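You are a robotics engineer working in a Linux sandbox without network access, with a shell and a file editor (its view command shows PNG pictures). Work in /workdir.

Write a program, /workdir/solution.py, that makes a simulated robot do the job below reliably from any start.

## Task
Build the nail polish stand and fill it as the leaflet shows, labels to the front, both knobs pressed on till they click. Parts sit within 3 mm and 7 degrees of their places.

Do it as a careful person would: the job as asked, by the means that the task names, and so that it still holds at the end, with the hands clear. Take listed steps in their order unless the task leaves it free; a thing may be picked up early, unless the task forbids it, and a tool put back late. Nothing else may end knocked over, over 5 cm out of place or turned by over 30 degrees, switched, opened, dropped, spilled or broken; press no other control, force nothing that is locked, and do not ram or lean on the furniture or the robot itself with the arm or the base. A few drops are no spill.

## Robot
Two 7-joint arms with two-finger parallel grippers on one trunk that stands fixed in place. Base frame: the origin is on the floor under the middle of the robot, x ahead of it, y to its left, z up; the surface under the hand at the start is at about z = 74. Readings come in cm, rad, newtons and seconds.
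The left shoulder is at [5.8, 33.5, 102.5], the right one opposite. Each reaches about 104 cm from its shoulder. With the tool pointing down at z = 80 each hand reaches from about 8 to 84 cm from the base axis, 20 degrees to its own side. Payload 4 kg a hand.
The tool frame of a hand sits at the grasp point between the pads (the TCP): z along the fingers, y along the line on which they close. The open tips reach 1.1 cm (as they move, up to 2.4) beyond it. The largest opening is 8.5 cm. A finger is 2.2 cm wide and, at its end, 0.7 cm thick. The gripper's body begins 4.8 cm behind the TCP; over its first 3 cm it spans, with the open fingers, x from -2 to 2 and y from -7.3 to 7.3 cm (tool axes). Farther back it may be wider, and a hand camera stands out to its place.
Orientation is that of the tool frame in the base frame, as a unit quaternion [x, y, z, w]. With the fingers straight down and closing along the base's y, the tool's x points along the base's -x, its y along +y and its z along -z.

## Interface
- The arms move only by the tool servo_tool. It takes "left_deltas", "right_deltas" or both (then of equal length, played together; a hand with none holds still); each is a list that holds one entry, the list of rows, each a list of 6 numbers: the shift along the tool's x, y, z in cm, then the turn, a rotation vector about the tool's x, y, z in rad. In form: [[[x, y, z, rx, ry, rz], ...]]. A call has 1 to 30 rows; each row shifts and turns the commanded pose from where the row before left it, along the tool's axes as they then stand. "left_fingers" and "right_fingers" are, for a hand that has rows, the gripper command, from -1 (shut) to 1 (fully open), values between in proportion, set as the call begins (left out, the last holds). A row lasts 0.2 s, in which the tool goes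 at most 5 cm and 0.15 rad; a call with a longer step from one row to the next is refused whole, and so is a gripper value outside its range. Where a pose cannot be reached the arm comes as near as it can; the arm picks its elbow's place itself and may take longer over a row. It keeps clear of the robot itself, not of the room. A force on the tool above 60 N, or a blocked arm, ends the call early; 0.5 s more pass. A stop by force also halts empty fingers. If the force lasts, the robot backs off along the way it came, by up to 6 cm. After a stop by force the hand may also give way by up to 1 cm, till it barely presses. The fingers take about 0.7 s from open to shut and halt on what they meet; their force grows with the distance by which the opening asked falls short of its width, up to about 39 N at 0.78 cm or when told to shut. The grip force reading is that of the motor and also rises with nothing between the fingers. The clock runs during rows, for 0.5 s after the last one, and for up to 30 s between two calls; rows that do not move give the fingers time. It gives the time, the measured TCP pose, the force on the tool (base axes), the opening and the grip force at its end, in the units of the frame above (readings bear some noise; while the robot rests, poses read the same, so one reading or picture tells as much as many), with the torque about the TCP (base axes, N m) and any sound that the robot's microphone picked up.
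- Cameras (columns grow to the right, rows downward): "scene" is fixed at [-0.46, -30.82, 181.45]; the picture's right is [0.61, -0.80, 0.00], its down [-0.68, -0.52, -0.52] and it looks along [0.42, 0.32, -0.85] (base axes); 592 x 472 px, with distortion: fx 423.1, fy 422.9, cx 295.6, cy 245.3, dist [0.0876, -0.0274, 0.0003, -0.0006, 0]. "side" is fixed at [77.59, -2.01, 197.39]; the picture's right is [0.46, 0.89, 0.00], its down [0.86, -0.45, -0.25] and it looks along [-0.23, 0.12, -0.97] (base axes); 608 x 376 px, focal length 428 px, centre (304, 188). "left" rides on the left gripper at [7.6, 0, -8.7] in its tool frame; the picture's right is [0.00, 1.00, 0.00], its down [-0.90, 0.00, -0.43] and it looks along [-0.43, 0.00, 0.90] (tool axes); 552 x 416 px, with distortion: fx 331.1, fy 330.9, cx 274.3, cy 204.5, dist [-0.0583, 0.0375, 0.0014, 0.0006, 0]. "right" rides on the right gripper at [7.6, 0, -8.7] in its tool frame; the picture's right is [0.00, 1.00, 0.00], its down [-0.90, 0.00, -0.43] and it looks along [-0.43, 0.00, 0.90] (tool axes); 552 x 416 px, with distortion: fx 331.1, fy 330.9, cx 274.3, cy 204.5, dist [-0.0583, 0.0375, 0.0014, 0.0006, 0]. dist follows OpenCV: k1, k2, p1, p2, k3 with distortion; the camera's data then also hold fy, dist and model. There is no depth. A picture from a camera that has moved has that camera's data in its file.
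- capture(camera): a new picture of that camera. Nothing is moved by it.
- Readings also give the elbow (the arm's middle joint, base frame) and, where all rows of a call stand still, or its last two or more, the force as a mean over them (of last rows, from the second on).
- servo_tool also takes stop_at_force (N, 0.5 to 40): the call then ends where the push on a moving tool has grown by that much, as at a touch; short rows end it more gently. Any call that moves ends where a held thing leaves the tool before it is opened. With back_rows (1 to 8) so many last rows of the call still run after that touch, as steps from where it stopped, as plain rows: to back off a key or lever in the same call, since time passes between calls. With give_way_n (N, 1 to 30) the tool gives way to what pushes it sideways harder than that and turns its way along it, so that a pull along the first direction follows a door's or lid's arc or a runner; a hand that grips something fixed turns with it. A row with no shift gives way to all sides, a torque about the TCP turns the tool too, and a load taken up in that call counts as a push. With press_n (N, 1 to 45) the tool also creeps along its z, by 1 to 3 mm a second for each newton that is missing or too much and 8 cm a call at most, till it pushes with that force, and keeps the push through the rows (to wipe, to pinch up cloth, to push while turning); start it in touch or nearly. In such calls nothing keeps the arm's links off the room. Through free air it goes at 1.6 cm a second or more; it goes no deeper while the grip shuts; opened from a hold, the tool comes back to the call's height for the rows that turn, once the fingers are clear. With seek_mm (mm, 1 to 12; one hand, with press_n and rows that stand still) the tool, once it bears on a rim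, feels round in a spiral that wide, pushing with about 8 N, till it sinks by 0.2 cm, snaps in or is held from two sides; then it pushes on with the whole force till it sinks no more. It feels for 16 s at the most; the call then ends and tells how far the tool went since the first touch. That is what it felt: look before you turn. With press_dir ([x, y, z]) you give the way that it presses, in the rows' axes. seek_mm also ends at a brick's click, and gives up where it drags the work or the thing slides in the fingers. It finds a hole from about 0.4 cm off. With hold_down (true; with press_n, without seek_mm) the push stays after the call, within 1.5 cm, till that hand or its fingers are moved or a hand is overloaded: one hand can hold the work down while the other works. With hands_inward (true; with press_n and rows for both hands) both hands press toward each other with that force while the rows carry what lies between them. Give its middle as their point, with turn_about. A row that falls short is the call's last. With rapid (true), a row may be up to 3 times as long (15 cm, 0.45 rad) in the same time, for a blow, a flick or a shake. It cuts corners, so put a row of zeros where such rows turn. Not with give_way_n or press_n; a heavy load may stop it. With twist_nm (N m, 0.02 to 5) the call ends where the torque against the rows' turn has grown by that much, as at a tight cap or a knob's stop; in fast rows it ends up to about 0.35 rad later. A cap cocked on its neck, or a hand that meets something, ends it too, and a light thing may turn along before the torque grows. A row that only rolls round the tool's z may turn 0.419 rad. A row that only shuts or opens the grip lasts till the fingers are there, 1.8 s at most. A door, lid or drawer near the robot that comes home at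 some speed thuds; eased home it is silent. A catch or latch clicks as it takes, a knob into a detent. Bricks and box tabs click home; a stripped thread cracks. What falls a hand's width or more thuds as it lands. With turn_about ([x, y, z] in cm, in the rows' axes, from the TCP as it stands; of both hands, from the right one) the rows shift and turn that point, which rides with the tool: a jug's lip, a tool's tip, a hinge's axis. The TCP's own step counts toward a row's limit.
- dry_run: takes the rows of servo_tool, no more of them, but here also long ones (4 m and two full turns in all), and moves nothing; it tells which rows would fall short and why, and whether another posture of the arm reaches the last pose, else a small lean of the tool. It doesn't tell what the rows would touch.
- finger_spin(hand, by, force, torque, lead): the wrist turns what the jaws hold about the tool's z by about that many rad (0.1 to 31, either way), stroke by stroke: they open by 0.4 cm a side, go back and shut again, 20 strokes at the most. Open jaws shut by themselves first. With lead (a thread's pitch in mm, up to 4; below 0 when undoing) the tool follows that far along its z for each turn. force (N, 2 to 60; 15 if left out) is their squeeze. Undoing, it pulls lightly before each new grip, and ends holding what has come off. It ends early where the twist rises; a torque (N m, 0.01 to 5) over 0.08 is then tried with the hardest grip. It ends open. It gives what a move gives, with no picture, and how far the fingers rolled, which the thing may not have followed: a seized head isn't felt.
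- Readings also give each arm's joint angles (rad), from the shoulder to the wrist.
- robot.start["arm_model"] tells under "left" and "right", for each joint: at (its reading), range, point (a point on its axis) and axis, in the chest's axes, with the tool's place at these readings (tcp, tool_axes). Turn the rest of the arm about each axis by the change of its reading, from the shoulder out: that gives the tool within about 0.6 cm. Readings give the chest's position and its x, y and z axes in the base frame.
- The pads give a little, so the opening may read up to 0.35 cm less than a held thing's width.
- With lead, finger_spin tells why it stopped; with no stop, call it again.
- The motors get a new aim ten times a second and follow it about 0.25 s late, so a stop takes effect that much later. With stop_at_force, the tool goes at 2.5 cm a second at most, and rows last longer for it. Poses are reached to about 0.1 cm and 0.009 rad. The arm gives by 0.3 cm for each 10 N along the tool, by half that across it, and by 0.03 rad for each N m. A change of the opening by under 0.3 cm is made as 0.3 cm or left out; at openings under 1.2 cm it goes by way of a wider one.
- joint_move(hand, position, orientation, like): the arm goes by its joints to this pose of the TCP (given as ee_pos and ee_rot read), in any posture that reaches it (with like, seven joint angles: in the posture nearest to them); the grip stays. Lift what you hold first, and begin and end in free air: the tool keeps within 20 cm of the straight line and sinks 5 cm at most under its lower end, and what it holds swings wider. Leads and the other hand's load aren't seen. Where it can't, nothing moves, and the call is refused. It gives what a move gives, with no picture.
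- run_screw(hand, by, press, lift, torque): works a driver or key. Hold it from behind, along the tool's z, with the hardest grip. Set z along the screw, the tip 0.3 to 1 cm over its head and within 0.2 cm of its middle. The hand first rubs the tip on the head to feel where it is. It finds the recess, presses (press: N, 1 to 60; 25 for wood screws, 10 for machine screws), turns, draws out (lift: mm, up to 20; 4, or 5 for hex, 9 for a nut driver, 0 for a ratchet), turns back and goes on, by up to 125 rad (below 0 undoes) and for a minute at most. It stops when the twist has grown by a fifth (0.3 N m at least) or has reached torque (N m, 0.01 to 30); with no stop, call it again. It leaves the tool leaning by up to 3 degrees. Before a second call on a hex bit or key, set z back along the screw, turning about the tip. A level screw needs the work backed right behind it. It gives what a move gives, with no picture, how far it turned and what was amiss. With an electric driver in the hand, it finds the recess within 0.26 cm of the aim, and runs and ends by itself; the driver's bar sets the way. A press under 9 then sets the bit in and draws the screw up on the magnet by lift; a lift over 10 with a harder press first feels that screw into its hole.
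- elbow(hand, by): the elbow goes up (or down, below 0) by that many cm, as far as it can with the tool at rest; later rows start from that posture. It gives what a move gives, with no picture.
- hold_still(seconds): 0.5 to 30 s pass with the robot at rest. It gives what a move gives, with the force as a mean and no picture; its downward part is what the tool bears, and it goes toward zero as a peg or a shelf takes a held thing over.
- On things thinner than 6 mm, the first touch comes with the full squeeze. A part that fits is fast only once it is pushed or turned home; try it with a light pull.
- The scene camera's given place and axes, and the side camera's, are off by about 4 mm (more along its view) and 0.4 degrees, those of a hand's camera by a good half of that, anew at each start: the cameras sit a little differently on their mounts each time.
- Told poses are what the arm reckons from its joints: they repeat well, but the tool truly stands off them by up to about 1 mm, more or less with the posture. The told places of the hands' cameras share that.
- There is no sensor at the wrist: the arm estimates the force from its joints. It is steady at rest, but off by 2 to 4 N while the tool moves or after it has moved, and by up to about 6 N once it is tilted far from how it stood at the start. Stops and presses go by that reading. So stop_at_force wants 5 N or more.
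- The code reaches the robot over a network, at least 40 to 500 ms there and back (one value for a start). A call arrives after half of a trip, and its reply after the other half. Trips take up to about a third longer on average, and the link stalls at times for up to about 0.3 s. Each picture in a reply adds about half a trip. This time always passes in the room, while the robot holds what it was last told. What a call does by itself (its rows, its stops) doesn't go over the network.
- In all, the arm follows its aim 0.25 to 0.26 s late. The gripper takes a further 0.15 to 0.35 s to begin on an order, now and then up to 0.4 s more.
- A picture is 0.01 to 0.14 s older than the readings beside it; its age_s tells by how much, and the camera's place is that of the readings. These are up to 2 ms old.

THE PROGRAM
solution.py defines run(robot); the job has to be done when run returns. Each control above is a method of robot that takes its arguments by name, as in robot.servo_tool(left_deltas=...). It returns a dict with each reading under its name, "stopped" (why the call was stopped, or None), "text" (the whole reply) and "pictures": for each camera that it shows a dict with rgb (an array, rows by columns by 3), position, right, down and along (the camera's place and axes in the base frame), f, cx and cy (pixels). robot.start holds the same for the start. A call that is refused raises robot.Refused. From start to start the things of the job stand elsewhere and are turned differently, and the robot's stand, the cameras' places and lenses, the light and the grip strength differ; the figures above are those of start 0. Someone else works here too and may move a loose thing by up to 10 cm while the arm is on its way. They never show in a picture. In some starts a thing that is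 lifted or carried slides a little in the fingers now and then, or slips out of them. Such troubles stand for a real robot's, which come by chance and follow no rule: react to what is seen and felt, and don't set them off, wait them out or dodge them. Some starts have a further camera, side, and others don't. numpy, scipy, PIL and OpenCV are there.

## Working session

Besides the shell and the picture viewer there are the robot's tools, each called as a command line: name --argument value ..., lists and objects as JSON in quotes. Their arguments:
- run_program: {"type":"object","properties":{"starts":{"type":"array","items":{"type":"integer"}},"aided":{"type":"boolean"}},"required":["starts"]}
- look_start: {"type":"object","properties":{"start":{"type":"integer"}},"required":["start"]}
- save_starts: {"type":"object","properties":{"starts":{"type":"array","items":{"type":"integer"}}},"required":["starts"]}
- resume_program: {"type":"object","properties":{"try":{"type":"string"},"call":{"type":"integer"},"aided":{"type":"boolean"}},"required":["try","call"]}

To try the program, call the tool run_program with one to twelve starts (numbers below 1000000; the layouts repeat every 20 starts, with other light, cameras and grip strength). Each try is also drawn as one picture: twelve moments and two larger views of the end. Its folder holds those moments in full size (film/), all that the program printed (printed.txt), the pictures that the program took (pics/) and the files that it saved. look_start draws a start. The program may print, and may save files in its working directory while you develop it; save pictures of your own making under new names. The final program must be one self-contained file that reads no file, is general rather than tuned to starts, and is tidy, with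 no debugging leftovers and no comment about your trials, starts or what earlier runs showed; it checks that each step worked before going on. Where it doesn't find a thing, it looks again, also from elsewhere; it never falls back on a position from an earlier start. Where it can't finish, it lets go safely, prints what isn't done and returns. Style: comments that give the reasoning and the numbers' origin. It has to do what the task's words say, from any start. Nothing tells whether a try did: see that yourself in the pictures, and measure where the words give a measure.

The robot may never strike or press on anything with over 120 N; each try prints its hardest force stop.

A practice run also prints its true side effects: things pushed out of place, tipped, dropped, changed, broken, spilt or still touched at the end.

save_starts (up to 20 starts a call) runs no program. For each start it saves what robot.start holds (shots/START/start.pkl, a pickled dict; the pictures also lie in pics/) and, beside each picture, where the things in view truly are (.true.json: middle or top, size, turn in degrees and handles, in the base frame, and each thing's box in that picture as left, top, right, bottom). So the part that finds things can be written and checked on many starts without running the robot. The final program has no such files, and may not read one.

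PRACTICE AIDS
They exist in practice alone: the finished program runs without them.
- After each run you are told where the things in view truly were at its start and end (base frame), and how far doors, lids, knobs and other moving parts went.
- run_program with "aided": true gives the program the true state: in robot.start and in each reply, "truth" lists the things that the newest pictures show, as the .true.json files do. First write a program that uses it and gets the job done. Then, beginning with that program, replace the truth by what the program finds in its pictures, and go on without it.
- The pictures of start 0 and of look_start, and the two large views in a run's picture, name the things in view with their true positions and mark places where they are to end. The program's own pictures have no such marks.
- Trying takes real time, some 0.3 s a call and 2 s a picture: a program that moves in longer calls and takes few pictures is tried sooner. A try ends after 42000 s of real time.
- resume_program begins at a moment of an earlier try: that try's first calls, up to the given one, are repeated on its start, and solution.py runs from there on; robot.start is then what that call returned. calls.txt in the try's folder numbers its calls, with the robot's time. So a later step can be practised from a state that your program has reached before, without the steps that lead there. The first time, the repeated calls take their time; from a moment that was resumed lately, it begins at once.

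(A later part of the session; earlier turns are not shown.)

```bash
cd /workdir && wc -l src/*.py dev/*.py && cat src/10_geom.py src/20_vision.py
```

```text
   296 src/10_geom.py
   282 src/20_vision.py
   125 src/25_search.py
   230 src/30_arm.py
   110 src/40_kit.py
   168 src/50_stock.py
    74 src/60_handle.py
   164 src/70_job.py
    37 dev/aid.py
     9 dev/chk.py
    15 dev/drop.py
    10 dev/e1.py
    36 dev/e2.py
    41 dev/e3.py
    19 dev/e4.py
    37 dev/e5.py
    42 dev/e6.py
    31 dev/e7.py
    17 dev/mont.py
     7 dev/moved.py
   103 dev/off.py
    27 dev/plantest.py
    25 dev/rect.py
    18 dev/show.py
    10 dev/show2.py
    24 dev/stock.py
     9 dev/sub.py
    17 dev/sum.py
    20 dev/x.py
    18 dev/x_drops.py
    31 dev/x_hand.py
    20 dev/x_survey.py
    57 dev/xlib.py
  2129 total
"""Builds the nail polish stand and fills it as the leaflet shows.

Lengths are in cm, angles in rad, poses are 4 x 4 matrices in the base frame.
"""
import collections
import functools
import itertools

import cv2
import numpy as np
from scipy import fft, linalg, ndimage
from scipy.optimize import linear_sum_assignment
from scipy.spatial.transform import Rotation

DEG = np.pi / 180
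X, Y, Z = np.eye(3)
TABLE = 74.0


# ---------------------------------------------------------------- poses

def shift(*by):
    pose = np.eye(4)
    pose[:3, 3] = np.ravel(by)
    return pose


def turn(vector):
    pose = np.eye(4)
    pose[:3, :3] = cv2.Rodrigues(np.asarray(vector, float))[0]
    return pose


def inv(pose):
    out = np.eye(4)
    out[:3, :3] = pose[:3, :3].T
    out[:3, 3] = -pose[:3, 3] @ pose[:3, :3]
    return out


def apply(pose, points):
    return np.asarray(points, float) @ pose[:3, :3].T + pose[:3, 3]


def step_pose(step):
    """The pose for a shift and a rotation vector, as in a servo row."""
    return shift(step[:3]) @ turn(step[3:])


def step_between(a, b):
    """The shift and rotation vector, in a's axes, that lead from a to b."""
    d = inv(a) @ b
    return np.r_[d[:3, 3], Rotation.from_matrix(d[:3, :3]).as_rotvec()]


def lever(arm):
    """Turns a small shift and turn of one point into that of a point that lies arm farther."""
    return np.block([[np.eye(3), np.cross(np.eye(3), arm).T], [np.zeros((3, 3)), np.eye(3)]])


def wrap(angle, period=2 * np.pi):
    return (angle + period / 2) % period - period / 2


def yaw_of(pose):
    return np.arctan2(pose[1, 0], pose[0, 0])


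def norm(vectors):
    return np.linalg.norm(vectors, axis=-1)


def unit(vectors):
    return vectors / (norm(vectors)[..., None] + 1e-12)


def grid(*axes):
    return np.stack(np.meshgrid(*axes, indexing="ij"), -1).reshape(-1, len(axes))


def span(half, step):
    """Values from about -half to half, zero among them."""
    n = int(round(half / step))
    return np.arange(-n, n + 1) * step


# ---------------------------------------------------------------- shapes

def box(x, y, z):
    """A box as [low corner, high corner]; a single number is a half width."""
    return np.array([(-a, a) if np.isscalar(a) else sorted(a) for a in (x, y, z)], float).T


def around(middle, width):
    return middle - width / 2, middle + width / 2


def lathe(profile, x=0.0, y=0.0):
    """The corner points of a convex body turned from (radius, height) pairs."""
    a = np.arange(32) * np.pi / 16
    return np.vstack([np.c_[x + r * np.cos(a), y + r * np.sin(a), np.full(32, z)]
                      for r, z in profile])


def ring(radius, z, slope, x=0.0):
    """A level circle as pieces (middle, run, normal); slope is that of the surface that bears it."""
    out = lathe([(1, 0)])[::2]
    return np.c_[radius * out + (x, 0, z), radius * np.cross(Z, out) * np.pi / 8,
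                 out * np.sin(slope * DEG) + Z * np.cos(slope * DEG)]


def skin(boxes, gap=0.8):
    """Points on the boxes' faces, at most gap apart."""
    points = []
    for low, high in boxes:
        p = grid(*[np.linspace(a, b, int(np.ceil((b - a) / gap)) + 1) for a, b in zip(low, high)])
        points.append(p[((p == low) | (p == high)).any(1)])
    return np.vstack(points)


def within(points, boxes, margin):
    """Which points lie in one of the boxes, these being widened by the margin."""
    return ((points > boxes[:, 0, None] - margin) & (points < boxes[:, 1, None] + margin)).all(-1).any(0)


class Shape:
    """A rigid part: blocks less cuts, with convex round bodies and marks on its surface."""

    EDGE_GAP = 0.25

    def __init__(self, name, blocks=(), cuts=(), rounds=(), marks=()):
        self.name, self.rounds, self.marks = name, rounds, np.reshape(marks, (-1, 9))
        self.boxes, edges = [], [np.empty((0, 6))]
        if blocks:
            planes = [np.unique(np.array([*blocks, *cuts])[:, :, k].round(4)) for k in range(3)]
            middles = grid(*[(p[1:] + p[:-1]) / 2 for p in planes])
            solid = np.zeros(len(middles), bool)
            for group, filled in (blocks, True), (cuts, False):
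                for low, high in group:
                    solid[((middles > low) & (middles < high)).all(1)] = filled
            solid = solid.reshape([len(p) - 1 for p in planes])
            edges += self._edges(solid, planes)
            self.boxes = self._merge(solid, planes)
        self.edges = np.vstack(edges)
        self.flat_boxes = np.reshape(self.boxes, (-1, 2, 3))
        self.boxes = np.array(self.boxes + [[r.min(0), r.max(0)] for r in rounds])
        self.skin = skin(self.boxes)
        self.low, self.high = self.skin.min(0), self.skin.max(0)
        self.middle = (self.low + self.high) / 2
        self.radius = norm(self.high - self.middle)

    def _edges(self, solid, planes):
        """Short pieces (middle, run) of the outer edges: where one of four cells is solid."""
        pieces = []
        for k in range(3):
            i, j = [a for a in range(3) if a != k]
            s = np.pad(solid.transpose(i, j, k), 1).astype(int)
            outer = (s[1:, 1:] + s[:-1, 1:] + s[1:, :-1] + s[:-1, :-1] == 1).astype(int)
            change = np.diff(outer, axis=2)
            for (a, b, first), (_, _, last) in zip(np.argwhere(change > 0), np.argwhere(change < 0)):
                # Corners are rounded off by blur, so the last millimetre is left out.
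                low, high = planes[k][first] + 0.1, planes[k][last] - 0.1
                n = max(1, int(round((high - low) / self.EDGE_GAP)))
                piece = np.zeros((n, 6))
                piece[:, i], piece[:, j], piece[:, 3 + k] = planes[i][a], planes[j][b], (high - low) / n
                piece[:, k] = low + (np.arange(n) + 0.5) * (high - low) / n
                pieces.append(piece)
        return pieces

    @staticmethod
    def _merge(solid, planes):
        """A few large boxes that cover the solid cells."""
        boxes, left = [], solid.copy()
        while left.any():
            low = np.argwhere(left)[0]
            high = low + 1
            for k in range(3):
                while high[k] < solid.shape[k]:
                    wider = high + np.eye(3, dtype=int)[k]
                    if not solid[tuple(map(slice, low, wider))].all():
                        break
                    high = wider
            left[tuple(map(slice, low, high))] = False
            boxes.append([[planes[k][end[k]] for k in range(3)] for end in (low, high)])
        return boxes


# The kit, measured in close pictures of the hand cameras. In every part's frame x runs
# across the stand, y toward its back and z up from the part's underside. Boards are 0.9
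# thick, and every slot and hole is 0.06 wider than what goes into it.
BOARD = 0.9
PLAY = 0.06
SIDE_X = 9.5                    # the sides' middle planes
HALF_LENGTH = 11.3              # of tiers, rail and header
PITCH = 4.6                     # of the wells and of the steps
STEP_Y = (-6.2, -1.6, 3.0)      # the steps' middles, front to back
STEP_Z = (3.3, 6.3, 9.3)
PEG_HEIGHT = 1.7                # each step has a peg for its tier
TONGUE = 1.1                    # under a side, for the base's slot
RAIL_Y, NOTCH_FLOOR, NOTCH_LIP = 6.35, 11.15, 13.3
DOWEL_Y, POST_TOP, DOWEL_TOP = 7.865, 17.15, 21.45
WELL, WELL_FLOOR = 2.76, 0.5
ENDS = (-SIDE_X, SIDE_X)


def well_places(count):
    return (np.arange(count) - (count - 1) / 2) * PITCH


def tier_shape(name, wells):
    return Shape(name, [box(HALF_LENGTH, 2.2, (0, 1.4))],
                 [box(around(x, BOARD + PLAY), 0.9 + PLAY / 2, (0, 1.4)) for x in ENDS]
                 + [box(around(x, WELL), WELL / 2, (WELL_FLOOR, 1.4)) for x in well_places(wells)])


def side_shape():
    t = BOARD / 2
    blocks = [box(t, 5.0, (0, TONGUE)), box(t, (5.3, 8.9), (TONGUE, NOTCH_LIP)),
              box(t, (RAIL_Y, 8.9), (TONGUE, POST_TOP))]
    for y, z in zip(STEP_Y, STEP_Z):
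        blocks += [box(t, around(y, PITCH), (TONGUE, z)), box(t, around(y, 1.8), (z, z + PEG_HEIGHT))]
    notch = box(t, around(RAIL_Y, BOARD + PLAY), (NOTCH_FLOOR, POST_TOP))
    dowel = lathe([(0.35, POST_TOP), (0.35, DOWEL_TOP - 0.1), (0.29, DOWEL_TOP)], 0, DOWEL_Y)
    return Shape("side", blocks, [notch], [dowel])


def bottle_shape():
    corner = lathe([(0.3 * np.cos(a), 0.3 * np.sin(a)) for a in span(90, 30) * DEG])[::2]
    body = np.vstack([corner + c for c in grid((-0.99, 0.99), (-0.99, 0.99), (0.3, 3.3))])
    cap = lathe([(0.76, 4.12), (0.66, 7.44), (0.5, 7.6)])
    label = ([(x, -1.3, z, 0.2, 0, 0, *-Y) for x, z in grid(span(0.8, 0.2), (1.26, 2.92))]
             + [(x, -1.3, z, 0, 0, 0.2, *-Y) for x, z in grid((-0.92, 0.92), 2.09 + span(0.6, 0.2))])
    return Shape("bottle", rounds=[body, cap], marks=label)


BASE = Shape("base", [box(11.8, 9.5, (0, 1.2))],
             [box(around(x, BOARD + PLAY), 5.0 + PLAY / 2, (0, 1.2)) for x in ENDS])
SIDE = side_shape()
TIER3 = tier_shape("three-well tier", 3)
TIER4 = tier_shape("four-well tier", 4)
PLANK = tier_shape("tier", 0)       # what both kinds have in common
RAIL = Shape("back rail", [box(HALF_LENGTH, BOARD / 2, (0, 5.0))],
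             [box(around(x, BOARD + PLAY), BOARD / 2, (0, 2.5)) for x in ENDS])
HEADER = Shape("header", [box(HALF_LENGTH, 0.8, (0, 3.4))],
               marks=[ring(0.38, z, slope, x) for x in ENDS for z, slope in ((0, 180), (3.4, 0))])
KNOB = Shape("knob", rounds=[lathe([(0.65, 0), (1.09, 0.55), (1.09, 1.37), (0.8, 1.9), (0.0, 2.1)])],
             marks=[ring(0.8, 1.9, 30), ring(1.09, 1.37, 80), ring(0.38, 0, 180)])
BOTTLE = bottle_shape()
RACK = Shape("rack", [box(7.4, 6.5, (0, 1.75))])


def tip_reach(opening):
    """How far the tips lie beyond the TCP: they swing on 5.7 cm links, 1.1 when open."""
    return np.sqrt(5.7 ** 2 - (opening / 2 - 0.55) ** 2) - 3.28


def finger_boxes(opening):
    """Tip, pad, knuckle and the slanting links of both fingers, in the tool frame."""
    y, tip = opening / 2, tip_reach(opening)
    elbow = 6.4 + 0.22 * y
    one = [box(1.1, (y, y + 0.7), (tip - 0.7, tip)),
           box(1.1, (y, y + 1.3), (tip - 3.7, tip - 0.7)),
           box(1.9, (y, y + 1.6), (tip - 4.1, tip - 3.5))]
    for i in range(4):
        one.append(box(2.0, (y * (1 - i / 4), y + 3.0 + (elbow - y - 3.0) * (i + 1) / 4),
                       (tip - 5.1 - i, tip - 4.1 - i)))
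    return np.concatenate([one, np.sort(np.array(one) * (1, -1, 1), axis=1)])


# The rest of the hand, as the other hand's camera shows it: body, flange and wrist, the
# hand camera with its stalk, a box opposite to it, and the wrist's own camera housing.
PALM = np.array([box(2.0, 7.3, (-10.0, -4.8)), box(3.8, 3.8, (-24.0, -10.0)),
                 box((6.3, 10.2), 1.6, (-11.4, -8.0)), box((3.8, 7.5), 0.6, (-12.6, -10.0)),
                 box((-5.8, -2.8), 2.0, (-11.9, -7.9)), box((3.8, 8.4), 4.7, (-17.2, -13.5))])


class Thing:
    """A part in the room. Its pose is relative to its parent: the base, a hand or nothing."""

    def __init__(self, shape, pose, colour=None):
        self.shape, self.pose, self.colour = shape, pose, colour
        self.parent = None
        self.marked = shape is not BOTTLE       # whether its marks are known to be where its shape has them
        self.labels = np.zeros(4)               # of a bottle: the evidence for a label on each face

    def __str__(self):
        return f"{self.colour} {self.shape.name}" if self.colour else self.shape.name

    def world(self, view=None):
        """The pose in the base frame; of a held thing, as of the view's picture."""
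        return self.pose if self.parent is None else self.parent.world(view) @ self.pose

    def middle(self):
        return apply(self.world(), self.shape.middle)


# ---------------------------------------------------------------- pictures

# A hand camera's right, down and along as columns, in the tool's axes.
CAMERA_AXES = turn(-np.arcsin(0.4303) * Y) @ turn(90 * DEG * Z)


class Correction:
    """A small unknown pose: how a camera sits on its mount, or a tool off its told pose."""

    def __init__(self):
        self.pose = np.eye(4)


class Camera(Correction):
    """A hand camera: its seat on the mount, and the colour in which it shows the grey table."""

    grey = None

    def balance(self, colours):
        """Takes the grey from colours on the table. The cast stays, the exposure follows the scene."""
        hues = unit(colours)
        if self.grey is None:
            self.grey = colours[np.argmax((norm(hues[:, None] - hues[::8]) < 0.015).sum(1))]
        bare = colours[norm(hues - unit(self.grey)) < 0.03]
        if len(bare) > 150:
            self.grey = np.percentile(bare, 55, axis=0)
        return (100 / self.grey).astype(np.float32)


def sample(image, pixels):
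    """The image's values at pixels of any shape, interpolated."""
    flat = np.zeros((-(-pixels[..., 0].size // 512) * 512 + 512, 2), np.float32)
    flat[:pixels[..., 0].size] = pixels.reshape(-1, 2)
    values = cv2.remap(image, flat.reshape(-1, 512, 2), None, cv2.INTER_LINEAR,
                       borderMode=cv2.BORDER_REPLICATE)
    values = values.reshape(len(flat), -1)[:pixels[..., 0].size]
    return values.reshape(pixels.shape[:-1] + image.shape[2:])


def rays_hit(points, eye, boxes, grow):
    """Which of the lines from the points to the eye pass through a box."""
    slope = 1 / (eye - points + 1e-9)
    near, far = 0.0, 1.0
    for k in range(3):
        a = (boxes[:, 0, k, None] - grow - points[:, k]) * slope[:, k]
        b = (boxes[:, 1, k, None] + grow - points[:, k]) * slope[:, k]
        near, far = np.maximum(near, np.minimum(a, b)), np.minimum(far, np.maximum(a, b))
    return (near < far).any(0)


# Red, green and blue in percent of the table's grey: of the parts' tops and of the bottles' bodies.
COLOURS = {"white": (190, 185, 177), "rose": (184, 120, 138), "wood": (152, 119, 78), "gold": (135, 103, 35),
           "red": (110, 30, 32), "orange": (142, 71, 26), "yellow": (151, 126, 38), "green": (48, 95, 57),
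           "blue": (45, 66, 111), "purple": (73, 48, 97), "pink": (148, 89, 111), "brown": (72, 47, 35),
           "grey": (94, 94, 96), "black": (34, 34, 34)}


def colour_gap(rgb, colour):
    """How far colours lie from a named one in light or shade; bright cameras clip at 165."""
    lights = np.arange(0.5, 2.2, 0.15) if colour == "gold" else (0.76, 0.87, 0.98, 1.09, 1.2)
    shades = np.minimum(np.outer(lights, COLOURS[colour]), 165).astype(np.float32)
    rgb = np.minimum(rgb, 165)
    return np.sqrt(np.abs((rgb ** 2).sum(-1) + ((shades ** 2).sum(1) - 2 * rgb @ shades.T).min(-1)))


class View:
    """One picture, with its camera and the hands' poses at that moment."""

    def __init__(self, picture, name, mount, tools, openings):
        self.name, self.mount, self.sway = name, mount, Correction()
        self.tools, self.openings = dict(tools), openings
        self.rgb = cv2.GaussianBlur(np.asarray(picture["rgb"], np.float32), (0, 0), 0.6)
        self.size = np.array(self.rgb.shape[1::-1])
        self.focal = np.array([picture["f"], picture.get("fy", picture["f"])])
        # The told centre counts from the picture's corner, not from the first pixel's middle.
        self.centre = np.array([picture["cx"], picture["cy"]]) - 0.5
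        self.dist = np.array(picture.get("dist", np.zeros(5)), float)
        axes = np.array([picture[k] for k in ("right", "down", "along")], float).T
        self.told = shift(picture["position"]) @ turn(Rotation.from_matrix(axes).as_rotvec())
        # The camera's axes are told with one digit more than the tool's.
        self.tools[name] = self.told @ CAMERA_AXES.T
        self.tools[name][:3, 3] = tools[name][:3, 3]
        self.hand = np.concatenate([finger_boxes(openings[name]), [box(3.8, 3.8, (-8.5, -6.5))]])
        self.rgb *= mount.balance(self.colours(grid(np.arange(28, 68), np.arange(-55, 55), [TABLE])))
        self.masks = {}

    def camera(self):
        return self.told @ self.sway.pose @ self.mount.pose

    def project(self, points):
        q = apply(inv(self.camera()), points)
        depth = np.maximum(q[..., 2], 0.01)
        x, y = np.clip(q[..., 0] / depth, -1.6, 1.6), np.clip(q[..., 1] / depth, -1.6, 1.6)
        k1, k2, p1, p2, k3 = self.dist
        r = x * x + y * y
        radial = 1 + r * (k1 + r * (k2 + r * k3))
        return np.stack([x * radial + 2 * p1 * x * y + p2 * (r + 2 * x * x),
                         y * radial + 2 * p2 * x * y + p1 * (r + 2 * y * y)], -1) * self.focal + self.centre

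    def on_level(self, pixels, z):
        """Where the pixels' rays meet the level z."""
        plain = (np.reshape(pixels, (-1, 1, 2)) - self.centre) / self.focal
        plain = cv2.undistortPoints(plain, np.eye(3), self.dist)[:, 0]
        camera = self.camera()
        rays = np.c_[plain, np.ones(len(plain))] @ camera[:3, :3].T
        return camera[:3, 3] + rays * (z - camera[2, 3]) / np.minimum(rays[:, 2:], -1e-3)

    def inside(self, pixels, border=4):
        return ((pixels >= border) & (pixels < self.size - 1 - border)).all(-1)

    def hidden(self, points, things=()):
        """Which points lie behind the fingers or behind one of the things."""
        eye = self.camera()[:3, 3]
        screens = [(t.world(self), t.shape.boxes, 0.08) for t in things]
        screens.append((self.tools[self.name], self.hand, 0.2))
        out = np.zeros(len(points), bool)
        for pose, boxes, grow in screens:
            local, local_eye = apply(inv(pose), points), apply(inv(pose), eye)
            whole = np.array([[boxes[:, 0].min(0), boxes[:, 1].max(0)]])
            near = ~out & rays_hit(local, local_eye, whole, grow)
            if near.any():
                out[near] = rays_hit(local[near], local_eye, boxes, grow)
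        return out

    def colours(self, points, things=()):
        """The colours of those points that are in sight."""
        pixels = self.project(points)
        return sample(self.rgb, pixels[self.inside(pixels) & ~self.hidden(points, things)])

    def mask(self, colour, things):
        """Two layers: where the picture has the colour, and where neither hand nor things cover it."""
        if colour not in self.masks:
            self.masks[colour] = colour_gap(self.rgb, colour) < 18
        layers = np.dstack([self.masks[colour], np.ones(self.rgb.shape[:2])]).astype(np.float32)
        for pose, boxes in [(self.tools[self.name], self.hand)] + [(t.world(self), t.shape.boxes) for t in things]:
            for corners in boxes:
                pixels = self.project(apply(pose, grid(*corners.T + (-0.1, 0.1))))
                cv2.fillConvexPoly(layers, cv2.convexHull(pixels.round().astype(np.int32)), (0, 0))
        return layers

    def outline(self, thing, scene=()):
        """The thing's visible edges as short pieces in its own frame: middles, runs, and which are marks."""
        shape, pose = thing.shape, thing.world(self)
        eye = apply(inv(pose), self.camera()[:3, 3])
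        pieces = shape.edges
        # Round bodies go from far to near, each covering the outlines behind it.
        for body in sorted(shape.rounds, key=lambda b: -norm(b.mean(0) - eye)):
            pixels = self.project(apply(pose, body)).astype(np.float32)
            hull = cv2.convexHull(pixels, returnPoints=False)[:, 0]
            if len(hull) < 3:
                continue
            sides = unit(np.roll(pixels[hull], -1, 0) - pixels[hull])
            offset = self.project(apply(pose, pieces[:, :3]))[:, None] - pixels[hull]
            outside = (offset[..., 0] * sides[:, 1] - offset[..., 1] * sides[:, 0]).max(1) > 2
            loop = body[np.r_[hull, hull[0]]]
            along = np.r_[0, np.cumsum(norm(np.diff(loop, axis=0)))]
            marks = np.linspace(0, along[-1], int(along[-1] / 0.2) + 2)
            loop = np.stack([np.interp(marks, along, loop[:, k]) for k in range(3)], 1)
            pieces = np.vstack([pieces[outside], np.c_[(loop[1:] + loop[:-1]) / 2, np.diff(loop, axis=0)]])
        marks = shape.marks[thing.marked & ((unit(eye - shape.marks[:, :3]) * shape.marks[:, 6:]).sum(1) > 0.15)]
        pieces = np.c_[np.vstack([pieces, marks[:, :6]]), np.repeat((0, 1), (len(pieces), len(marks)))]
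        pieces = pieces[self.inside(self.project(apply(pose, pieces[:, :3])))]
        if len(shape.flat_boxes):
            start = pieces[:, :3] + 0.03 * unit(eye - pieces[:, :3])
            pieces = pieces[~rays_hit(start, eye, shape.flat_boxes, 1e-5)]
        pieces = pieces[~self.hidden(apply(pose, pieces[:, :3]), [t for t in scene if t is not thing])]
        return pieces[:, :3], pieces[:, 3:6], pieces[:, 6] > 0


# ---------------------------------------------------------------- fitting shapes to edges

FAINTEST_EDGE = 2.3     # percent of the table's grey a pixel; the cameras' grain stays below this
FOUND = 0.6             # share of an outline on edges; a wrong place gets up to a half by chance


class Match:
    """For each visible piece of a thing's outline, the picture's edges next to it."""

    def __init__(self, view, thing, scene, reach):
        self.view, self.thing = view, thing
        self.points, runs, is_mark = view.outline(thing, scene)
        pose = thing.world(view)
        self.pixels = view.project(apply(pose, self.points))
        run = view.project(apply(pose, self.points + 0.1 * runs)) - self.pixels
        along = unit(run)
        self.normal = along[:, ::-1] * (1, -1)
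        # Pieces count by their length in the picture, up to the 5 px over which errors go together.
        self.weight = np.minimum(10 * norm(run) / 5, 1.0)
        # An edge with a parallel one within the blur, or in the shade on the table, reads off.
        apart = self.pixels[None].astype(np.float32) - self.pixels[:, None].astype(np.float32)
        i, j = np.nonzero((np.abs(apart) < 5).all(-1))
        off_line = norm(np.cross(self.points[j] - self.points[i], unit(runs[i]))) > 0.25
        twin = (off_line & ~is_mark[j] & (np.abs((apart[i, j] * self.normal[i]).sum(1)) < 3.0)
                & (np.abs((along[i] * along[j]).sum(1)) > 0.9))
        self.weight[np.unique(i[twin])] *= 0.3
        depth = norm(apply(pose, self.points) - view.camera()[:3, 3])
        self.weight[np.unique(i[twin & (is_mark[i] | (depth[i] > depth[j] + 0.2))])] = 0
        self.weight[apply(pose, self.points)[:, 2] < TABLE + 0.3] *= 0.1

        offsets = span(reach + 1.5, 0.5)
        line = self.pixels[:, None] + offsets[:, None] * self.normal[:, None]
        colours = sample(view.rgb, np.array([line + k * along[:, None] for k in (-1.2, 0, 1.2)])).mean(0)
        slope = norm(colours[:, 2:] - colours[:, :-2]) / np.sqrt(3)
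        before, here, after = slope[:, :-2], slope[:, 1:-1], slope[:, 2:]
        peak = (here >= before) & (here > after) & (here > FAINTEST_EDGE)
        bend = np.minimum(before - 2 * here + after, -1e-6)
        self.edges = offsets[2:-2] + 0.25 * (before - after) / bend * peak
        self.strength = here * peak

    def misses(self, tolerance):
        """Each piece's distance from its likeliest edge (px), and the trust in that edge."""
        pixels = self.view.project(apply(self.thing.world(self.view), self.points))
        miss = self.edges - ((pixels - self.pixels) * self.normal).sum(1)[:, None]
        near = 1 / (1 + (miss / tolerance) ** 2)
        best = np.arange(len(miss)), np.argmax(np.sqrt(self.strength) * near, axis=1)
        strength = self.strength[best]
        return miss[best], near[best] ** 2 * strength / (strength + 6)

    def found(self):
        """How much of the outline lies on edges."""
        miss, trust = self.misses(1.0)
        return self.weight[(np.abs(miss) < 1.0) & (trust > 0)].sum()


def spread_about(frame, spread):
    """A spread of shifts and turns along a frame's axes, for the thing in which that frame lies."""
    return lever(-frame[:3, 3]) @ np.kron(np.eye(2), frame[:3, :3]) * spread


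def fit(views, things, freedom, scene=(), reaches=(6, 3, 2), unseen=0.0):
    """Moves the poses named in freedom till the things' outlines lie on the pictures' edges.

    freedom gives, for things and Corrections, the spread of their present pose as three
    shifts and three turns. Returns the share of the outlines that was found; for things that
    are hardly in sight it tends to unseen.
    """
    column = {node: 6 * i for i, node in enumerate(freedom)}
    first = [node.pose for node in freedom]
    spreads = [np.diag(s) if np.ndim(s) == 1 else s for s in freedom.values()]
    prior = linalg.block_diag(*[np.linalg.inv(s @ s.T + 1e-10 * np.eye(6)) for s in spreads])
    for reach in reaches:
        matches = [Match(v, t, scene, reach) for v in views for t in things]
        matches = [m for m in matches if len(m.points)]
        for tolerance in np.array([0.7, 0.5, 0.35, 0.3]) * reach if freedom else ():
            system = prior.copy()
            pull = -prior @ np.concatenate([step_between(a, n.pose) for a, n in zip(first, freedom)])
            for m in matches:
                view, thing = m.view, m.thing
                miss, trust = m.misses(tolerance)
                points = apply(thing.world(view), m.points)
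                moved = view.project(points + 0.01 * np.r_[np.zeros((1, 3)), np.eye(3)][:, None])
                gain = ((moved[1:] - moved[0]) * m.normal).sum(-1).T / 0.01
                chain = [(thing, thing.world(view), 1), (view.mount, view.camera(), -1),
                         (view.sway, view.camera(), -1)]
                if thing.parent in column:
                    chain.append((thing.parent, thing.parent.world(view), 1))
                slopes = np.zeros((len(points), len(prior)))
                for node, pose, sign in chain:
                    if node in column:
                        swing = np.cross(points - pose[:3, 3], gain)
                        slopes[:, column[node]:column[node] + 6] = sign * np.c_[gain @ pose[:3, :3],
                                                                                swing @ pose[:3, :3]]
                weight = m.weight * trust / max(0.3, tolerance / 2) ** 2
                system += slopes.T @ (slopes * weight[:, None])
                pull += slopes.T @ (miss * weight)
            step = np.linalg.solve(system, pull)
            for node, at in column.items():
                node.pose = node.pose @ step_pose(step[at:at + 6])
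    little = things[0].shape.radius / 2
    return (sum(m.found() for m in matches) + unseen * little) / (sum(m.weight.sum() for m in matches) + little)


def best_fit(views, thing, guesses, spread, scene, riders=(), rate=float):
    """Fits a thing, with what rides on it, from each guess and keeps the best; returns its rated share."""
    trials = []
    for guess in guesses:
        thing.pose = guess
        trials.append((rate(fit(views, [thing, *riders], {thing: spread}, scene, (9, 5, 3, 2))), thing.pose))
    share, thing.pose = max(trials, key=lambda t: t[0])
    return share
```

```bash
cd /workdir && cat src/25_search.py src/30_arm.py
```

```text
# ---------------------------------------------------------------- searching the table

MAP_CORNER, MAP_CELL, MAP_CELLS = np.array([14.0, -76.8]), 0.3, (256, 512)

# The colour by which a shape is sought; a bottle is sought by its cap.
PAINT = {BASE: "rose", HEADER: "rose", SIDE: "white", RAIL: "white", BOTTLE: "white",
         TIER3: "wood", TIER4: "wood", PLANK: "wood", KNOB: "gold", RACK: None}


def level_maps(views, colour, levels, known):
    """For each cell of each level, the share of the pictures that show the colour there."""
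    cells = grid(*[c + MAP_CELL * np.arange(n) for c, n in zip(MAP_CORNER, MAP_CELLS)], [0])
    votes = np.zeros((len(levels), len(cells), 2), np.float32)
    for view in views:
        mask = view.mask(colour, [t for t in known if PAINT[t.shape] == colour])
        for i, z in enumerate(levels):
            pixels = view.project(cells + z * Z)
            votes[i] += sample(mask, pixels) * view.inside(pixels)[:, None]
    return (votes[..., 0] / (votes[..., 1] + 0.3)).reshape(-1, *MAP_CELLS)


def resting(shape, level=TABLE, tipped=(0, 0, 0)):
    """The shape's pose with its middle over the origin, turned by tipped and lying on the level."""
    pose = turn(tipped) @ shift(-shape.middle)
    return shift(0, 0, level - apply(pose, shape.skin)[:, 2].min()) @ pose


def stencil(shape, pose):
    """Points on the shape's top near its rim, with weights above 0, and round it, below 0."""
    axis = span(15, MAP_CELL)
    cells = grid(axis, axis)
    tops = np.zeros(len(cells))
    for corners in shape.boxes[1:] if shape is BOTTLE else shape.boxes:
        low, high = np.sort(apply(pose, corners), axis=0)
        inside = ((cells >= low[:2]) & (cells <= high[:2])).all(1)
        # A round body is widest below its top.
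        tops[inside] = np.maximum(tops[inside], high[2] - (0.8 if shape in (BOTTLE, KNOB) else 0))
    tops = tops.reshape(len(axis), -1).round(1)
    away, nearest = ndimage.distance_transform_edt(tops == 0, MAP_CELL, return_indices=True)
    on = (tops > 0) & (ndimage.distance_transform_edt(tops > 0, MAP_CELL) < 1.0)
    off = (away > 0.35) & (away < 1.0)
    weights = (on / on.sum() - off / off.sum()).ravel()
    return np.c_[cells, tops[tuple(nearest)].ravel()][weights != 0], weights[weights != 0]


def candidates(views, shape, pose, known, area):
    """The likeliest places and headings of a shape that rests as in pose, each with its score."""
    points, weights = stencil(shape, pose)
    levels = np.unique(points[:, 2])
    spectra = fft.rfft2(level_maps(views, PAINT[shape], levels, known))
    best, best_yaw = np.zeros(MAP_CELLS), np.zeros(MAP_CELLS)
    for yaw in np.arange(0, 360, 3 if shape.radius > 5 else 10) * DEG:
        cells = np.round(apply(turn(yaw * Z), points)[:, :2] / MAP_CELL).astype(int)
        spectrum = 0
        for z, level in zip(levels, spectra):
            kernel, here = np.zeros(MAP_CELLS, np.float32), points[:, 2] == z
            np.add.at(kernel, tuple(-cells[here].T), weights[here])
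            spectrum = spectrum + level * fft.rfft2(kernel)
        score = fft.irfft2(spectrum)
        best_yaw[score > best] = yaw
        best = np.maximum(best, score)
    peaks = np.argwhere((best == ndimage.maximum_filter(best, 11)) & (best > 0.25) & area)
    return [(best[i, j], shift(*MAP_CORNER + MAP_CELL * np.array([i, j]), 0) @ turn(best_yaw[i, j] * Z) @ pose)
            for i, j in sorted(peaks, key=lambda p: -best[tuple(p)])]


def on_a_level(thing, along=0.5, about=0.1):
    """The spread of the pose of a thing that can only slide and turn on what it lies on."""
    up = np.abs(thing.world()[2, :3])
    return np.r_[along * (1 - up) + 0.03, about * up + 0.003]


def settle(views, thing, known):
    """Fits a thing that lies loose; returns the share of its outline that was found."""
    # A standing bottle's round cap says nothing about how its body is turned.
    spins = (0, 30, -30) if thing.shape is BOTTLE and thing.pose[2, 2] > 0.9 else (0,)
    return best_fit(views, thing, [thing.pose @ turn(a * DEG * Z) for a in spins], on_a_level(thing, about=0.3), known)


def overlap(a, b):
    """Whether two things would take up the same room."""
    for one, other in (a, b), (b, a):
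        points = apply(inv(other.world()) @ one.world(), np.vstack([one.shape.skin, one.shape.boxes.mean(1)]))
        if within(points, other.shape.boxes, -0.3).any():
            return True
    return False


def sightings(views, ways, known, area, count):
    """The best finds, count at the most, among ways to rest, each given as (shape, pose)."""
    rated = []
    for shape, pose in ways:
        for score, guess in candidates(views, shape, pose, known, area)[:2 * count + 6]:
            thing = Thing(shape, guess)
            near = sorted((v for v in views if v.inside(v.project(thing.middle()))),
                          key=lambda v: norm(v.told[:3, 3] - thing.middle()))
            share = settle(near[:5], thing, known)
            if share > FOUND and len(near) > 1:
                rated.append((share + score / 2, thing))
    found = []
    for _, thing in sorted(rated, key=lambda r: -r[0]):
        if len(found) < count and not any(overlap(thing, t) for t in [*known, *found]):
            found.append(thing)
    return found


def polish_colour(views, bottle, known):
    """The colour of a bottle's body, from points inside it that its cap doesn't cover."""
    points, colours = grid(span(0.7, 0.35), span(0.7, 0.35), (1.0, 2.0, 2.6, 3.2)), []
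    for view in views:
        eye = apply(inv(bottle.world(view)), view.camera()[:3, 3])
        free = points[~rays_hit(points, eye, BOTTLE.boxes[1:], 0.1)]
        colours.append(view.colours(apply(bottle.world(view), free), [t for t in known if t is not bottle]))
    return np.median(np.vstack(colours), axis=0)


def cards_relief(views, known):
    """The heights of the leaflet and the colour card: white tents that lean back by 30 degrees."""
    white = level_maps(views, "white", [TABLE + 0.5], known)[0] > 0.5
    white[:int((50 - MAP_CORNER[0]) / MAP_CELL)] = False    # they stand on the table's far half
    white = ndimage.binary_closing(ndimage.binary_opening(white, np.ones((3, 4))), np.ones((3, 41)))
    behind = np.maximum.accumulate(ndimage.binary_opening(white, np.ones((3, 10))), axis=0)
    return TABLE + np.minimum(np.cumsum(behind, axis=0) * MAP_CELL * np.tan(60 * DEG), 27)


# ---------------------------------------------------------------- arms

STILL = [0.0] * 6
WIDE = 8.5
FELL_SHORT = "the arm fell short"
SCATTER = np.diag([0.04] * 3 + [0.003] * 3) ** 2    # of where a tool comes to rest about its aim


class Trouble(Exception):
    """A step did not work out; it may be tried again."""


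def tool_pose(point, heading, lean=0.0):
    """Fingers down, the camera looking toward heading; with lean, the tips point that way too."""
    return shift(point) @ turn(heading * Z) @ turn((np.pi - lean) * Y)


@functools.cache
def hand_points(opening):
    return skin([*PALM, *finger_boxes(opening)])


class Relief:
    """The height of whatever stands on the table, widened by a margin, in cells of 1 mm."""

    def __init__(self, cards, things, margin):
        cards = ndimage.maximum_filter(cards.astype(np.float32), 2 * int(margin / MAP_CELL) + 3)
        self.heights = cv2.resize(cards, None, fx=3, fy=3, interpolation=cv2.INTER_NEAREST)
        solids = []
        for thing in things:
            pose = thing.world()
            wider = np.outer((-margin, margin), 1 - pose[2, :3] ** 2)
            solids += [apply(pose, grid(*(b + wider).T)) for b in thing.shape.boxes]
        for corners in sorted(solids, key=lambda c: c[:, 2].max()):
            cv2.fillConvexPoly(self.heights, cv2.convexHull(self._cells(corners)[:, ::-1]), corners[:, 2].max())

    def _cells(self, points):
        cells = (points[:, :2] - MAP_CORNER) * 3 / MAP_CELL + 1.5
        return np.clip(cells, 0, np.array(self.heights.shape) - 1).astype(np.int32)

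    def lack(self, points):
        """By how much the points would have to rise to clear everything."""
        return (self.heights[tuple(self._cells(points).T)] - points[:, 2]).max()


def arch_over(heights):
    """The lowest curve without dips that stays above the heights."""
    n, out = len(heights), np.array(heights, float)
    for i in range(n - 1):
        out[i + 1] = out[i] + max((out[i + 1:] - out[i]) / np.arange(1, n - i))
    return out


class Arm:
    """One arm: the pose that it was last told, how far its wrist is wound, and its load."""

    def __init__(self, cell, name):
        self.cell, self.name = cell, name
        self.sign = 1 if name == "left" else -1
        self.shoulder = np.array([5.8, 33.5 * self.sign, 102.5])
        self.rest = tool_pose((32, 54 * self.sign, 108), 40 * DEG * self.sign, -15 * DEG)
        self.aim, self.heading, self.doubt = self.world(), 0.0, SCATTER
        self.load = None
        self.hold = None        # the load's pose in the hand when it last sat firmly

    def read(self, what):
        return self.cell.readings[f"{self.name}_{what}"]

    def world(self, view=None):
        if view is not None:
            return view.tools[self.name]
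        return shift(self.read("ee_pos")) @ turn(Rotation.from_quat(self.read("ee_rot")).as_rotvec())

    # A course is (x, y, z, heading, two tilts). Its heading counts whole turns, because the
    # last joint stops just short of a full one: at the heading that points from the shoulder.

    def course(self, pose, near):
        axis = np.cross(-Z, pose[:3, 2])
        tilt = unit(axis) * np.arctan2(norm(axis), -pose[2, 2])
        heading = near + wrap(yaw_of(turn(-tilt) @ pose) + np.pi - near)
        return np.r_[pose[:3, 3], heading, apply(turn(-heading * Z), tilt)[:2]]

    @staticmethod
    def pose(course):
        return shift(course[:3]) @ turn(course[3] * Z) @ turn(np.r_[course[4:], 0]) @ turn(np.pi * Y)

    def winding(self, course):
        x, y, _ = course[:3] - self.shoulder
        return self.sign * (course[3] - np.arctan2(y, x))

    def unwound(self, pose):
        """The pose's course within the wrist's range; the elbow can make up 25 degrees."""
        course = self.course(pose, self.heading)
        while self.winding(course) < -25 * DEG:
            course[3] += 2 * np.pi * self.sign
        while self.winding(course) > 345 * DEG:
            course[3] -= 2 * np.pi * self.sign
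        return course

    def strain(self, pose):
        """Below 1 where the arm reaches the pose; the lengths are those of the arm's model."""
        wrist = apply(pose, -30.95 * Z) - self.shoulder
        upper, lower, far = 42.08, 31.45, norm(wrist)
        if not 26 < far < 72.5 or pose[1, 3] * self.sign < -32:     # the other hand rests beyond that
            return 2.0
        along = (upper ** 2 - lower ** 2 + far ** 2) / (2 * far)
        elbow = wrist * along / far + unit(Z - wrist * wrist[2] / far ** 2) * np.sqrt(upper ** 2 - along ** 2)
        bend = np.arccos(np.clip(unit(wrist - elbow) @ pose[:3, 2], -1, 1))
        return max(far / 72.0, bend / 1.97)

    def rows(self, courses, stride):
        """Servo rows through the courses, at most stride cm and 0.14 rad each."""
        marks = [self.course(self.aim, self.heading)]
        for course in courses:
            way = course - marks[-1]
            count = int(max(norm(way[:3]) / stride, (abs(way[3]) + norm(way[4:])) / 0.14) - 1e-6) + 1
            marks += list(np.linspace(marks[-1], course, count + 1)[1:])
        poses = [self.pose(m) for m in marks]
        return [step_between(a, b).tolist() for a, b in zip(poses, poses[1:])], np.array(marks)

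    def servo(self, rows, **options):
        return self.cell.call("servo_tool", **{f"{self.name}_deltas": [rows]}, **options)

    def follow(self, courses, stride=4.5, **options):
        """Goes through the courses. Returns why it stopped early, or None."""
        rows, marks = self.rows(courses, stride)
        for first in range(0, len(rows), 30):
            stopped = self.servo(rows[first:first + 30], **options)
            passed = marks[first:first + 31]
            now = passed[-1]
            if stopped:
                # The commanded pose stays on the rows' line, as far along as the tool got.
                line = np.linspace(passed[:-1], passed[1:], 100).reshape(-1, 6)
                off = line - self.course(self.world(), self.heading)
                off[:, 3:] = 10 * wrap(off[:, 3:])
                now = line[np.argmin(norm(off))]
            off = step_between(self.pose(now), self.world())
            if norm(off[:3]) > 0.5 or norm(off[3:]) > 0.03:
                # An arm that fell short or backed off goes on from where it stands.
                now, stopped = self.course(self.world(), now[3]), stopped or FELL_SHORT
            way = now[:3] - passed[0, :3]
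            self.doubt = lever(way) @ self.doubt @ lever(way).T + SCATTER * (norm(way) / 50 + bool(stopped))
            self.aim, self.heading = self.pose(now), now[3]
            self.check_load(stopped)
            if stopped:
                return stopped
        return None

    def check_load(self, stopped):
        if self.load and stopped:
            self.grip(0)        # gives the fingers time to shut if they are empty
        if self.load and self.read("grip_width") < 0.4:
            thing, self.load = self.load, None
            self.cell.things.remove(thing)
            raise Trouble(f"the {thing} slipped out of the fingers")

    def reckon(self):
        """Corrects the aim by the reading in free air. Rows are relative, so their errors add up."""
        here = self.world()
        off = np.r_[(here - self.aim)[:3, 3], Rotation.from_matrix(here[:3, :3] @ self.aim[:3, :3].T).as_rotvec()]
        gain = self.doubt @ np.linalg.inv(self.doubt + SCATTER)
        off, at = gain @ off, self.aim[:3, 3]
        self.aim = shift(at + off[:3]) @ turn(off[3:]) @ shift(-at) @ self.aim
        self.doubt = self.doubt - gain @ self.doubt

    def move(self, *poses, **options):
        return self.follow([self.course(p, self.heading) for p in poses], **options)

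    def grip(self, opening):
        self.servo([STILL], **{f"{self.name}_fingers": float(np.clip(2 * opening / WIDE - 1, -1, 1))})

    def press(self, force):
        """Pushes straight down, however the tool leans."""
        self.servo([STILL] * 8, press_n=force, press_dir=(-self.aim[2, :3]).tolist())
        self.aim, self.doubt = self.world(), 4 * SCATTER

    def points(self):
        """The hand and its load as points in the tool frame."""
        points = hand_points(self.read("grip_width"))
        return points if self.load is None else np.vstack([points, apply(self.load.pose, self.load.shape.skin)])

    def route(self, pose):
        """Courses that lead straight up, over everything on the way and straight down to the pose."""
        clearance = 2.5 if self.load else 1.2       # a load may slide down a centimetre
        start, end = self.course(self.aim, self.heading), self.unwound(pose)
        count = int(max(norm((end - start)[:2]) / 1.0, norm((end - start)[3:]) / 0.04) / 3) + 1
        line = np.linspace(start, end, 3 * count + 1)
        relief, points = self.cell.relief(1.2), self.points()
        line[:, 2] = arch_over([c[2] + max(0, relief.lack(apply(self.pose(c), points)) + clearance) for c in line])
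        # The arm cuts corners by its delay, so it waits at both.
        return [line[0], line[0], *line[::3], line[-1], line[-1], end]

    def rise(self, by, **options):
        return self.move(shift(by * Z) @ self.aim, **options)

    def travel(self, pose):
        for _ in range(3):
            stopped = self.follow(self.route(pose), stride=3.0 if self.load else 4.5)
            if stopped != FELL_SHORT:
                break
        if stopped:
            raise Trouble(stopped)
        self.reckon()


class Cell:
    """The robot with its cameras, and all that is known to stand on the table."""

    def __init__(self, robot):
        self.robot, self.readings = robot, robot.start
        self.left, self.right = self.arms = Arm(self, "left"), Arm(self, "right")
        self.mounts = {arm.name: Camera() for arm in self.arms}
        self.things = []
        self.cards = np.full(MAP_CELLS, TABLE)
        self.sounds = ""

    def call(self, control, **arguments):
        self.readings = getattr(self.robot, control)(**arguments)
        self.sounds += self.readings.get("heard") or ""
        return self.readings["stopped"]

    def relief(self, margin, without=None):
        return Relief(self.cards, [t for t in self.things if t.parent not in self.arms and t is not without], margin)

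    def look(self, arm):
        picture = self.robot.capture(camera=arm.name)["pictures"][arm.name]
        return View(picture, arm.name, self.mounts[arm.name], {a.name: a.world() for a in self.arms},
                    {a.name: a.read("grip_width") for a in self.arms})
```

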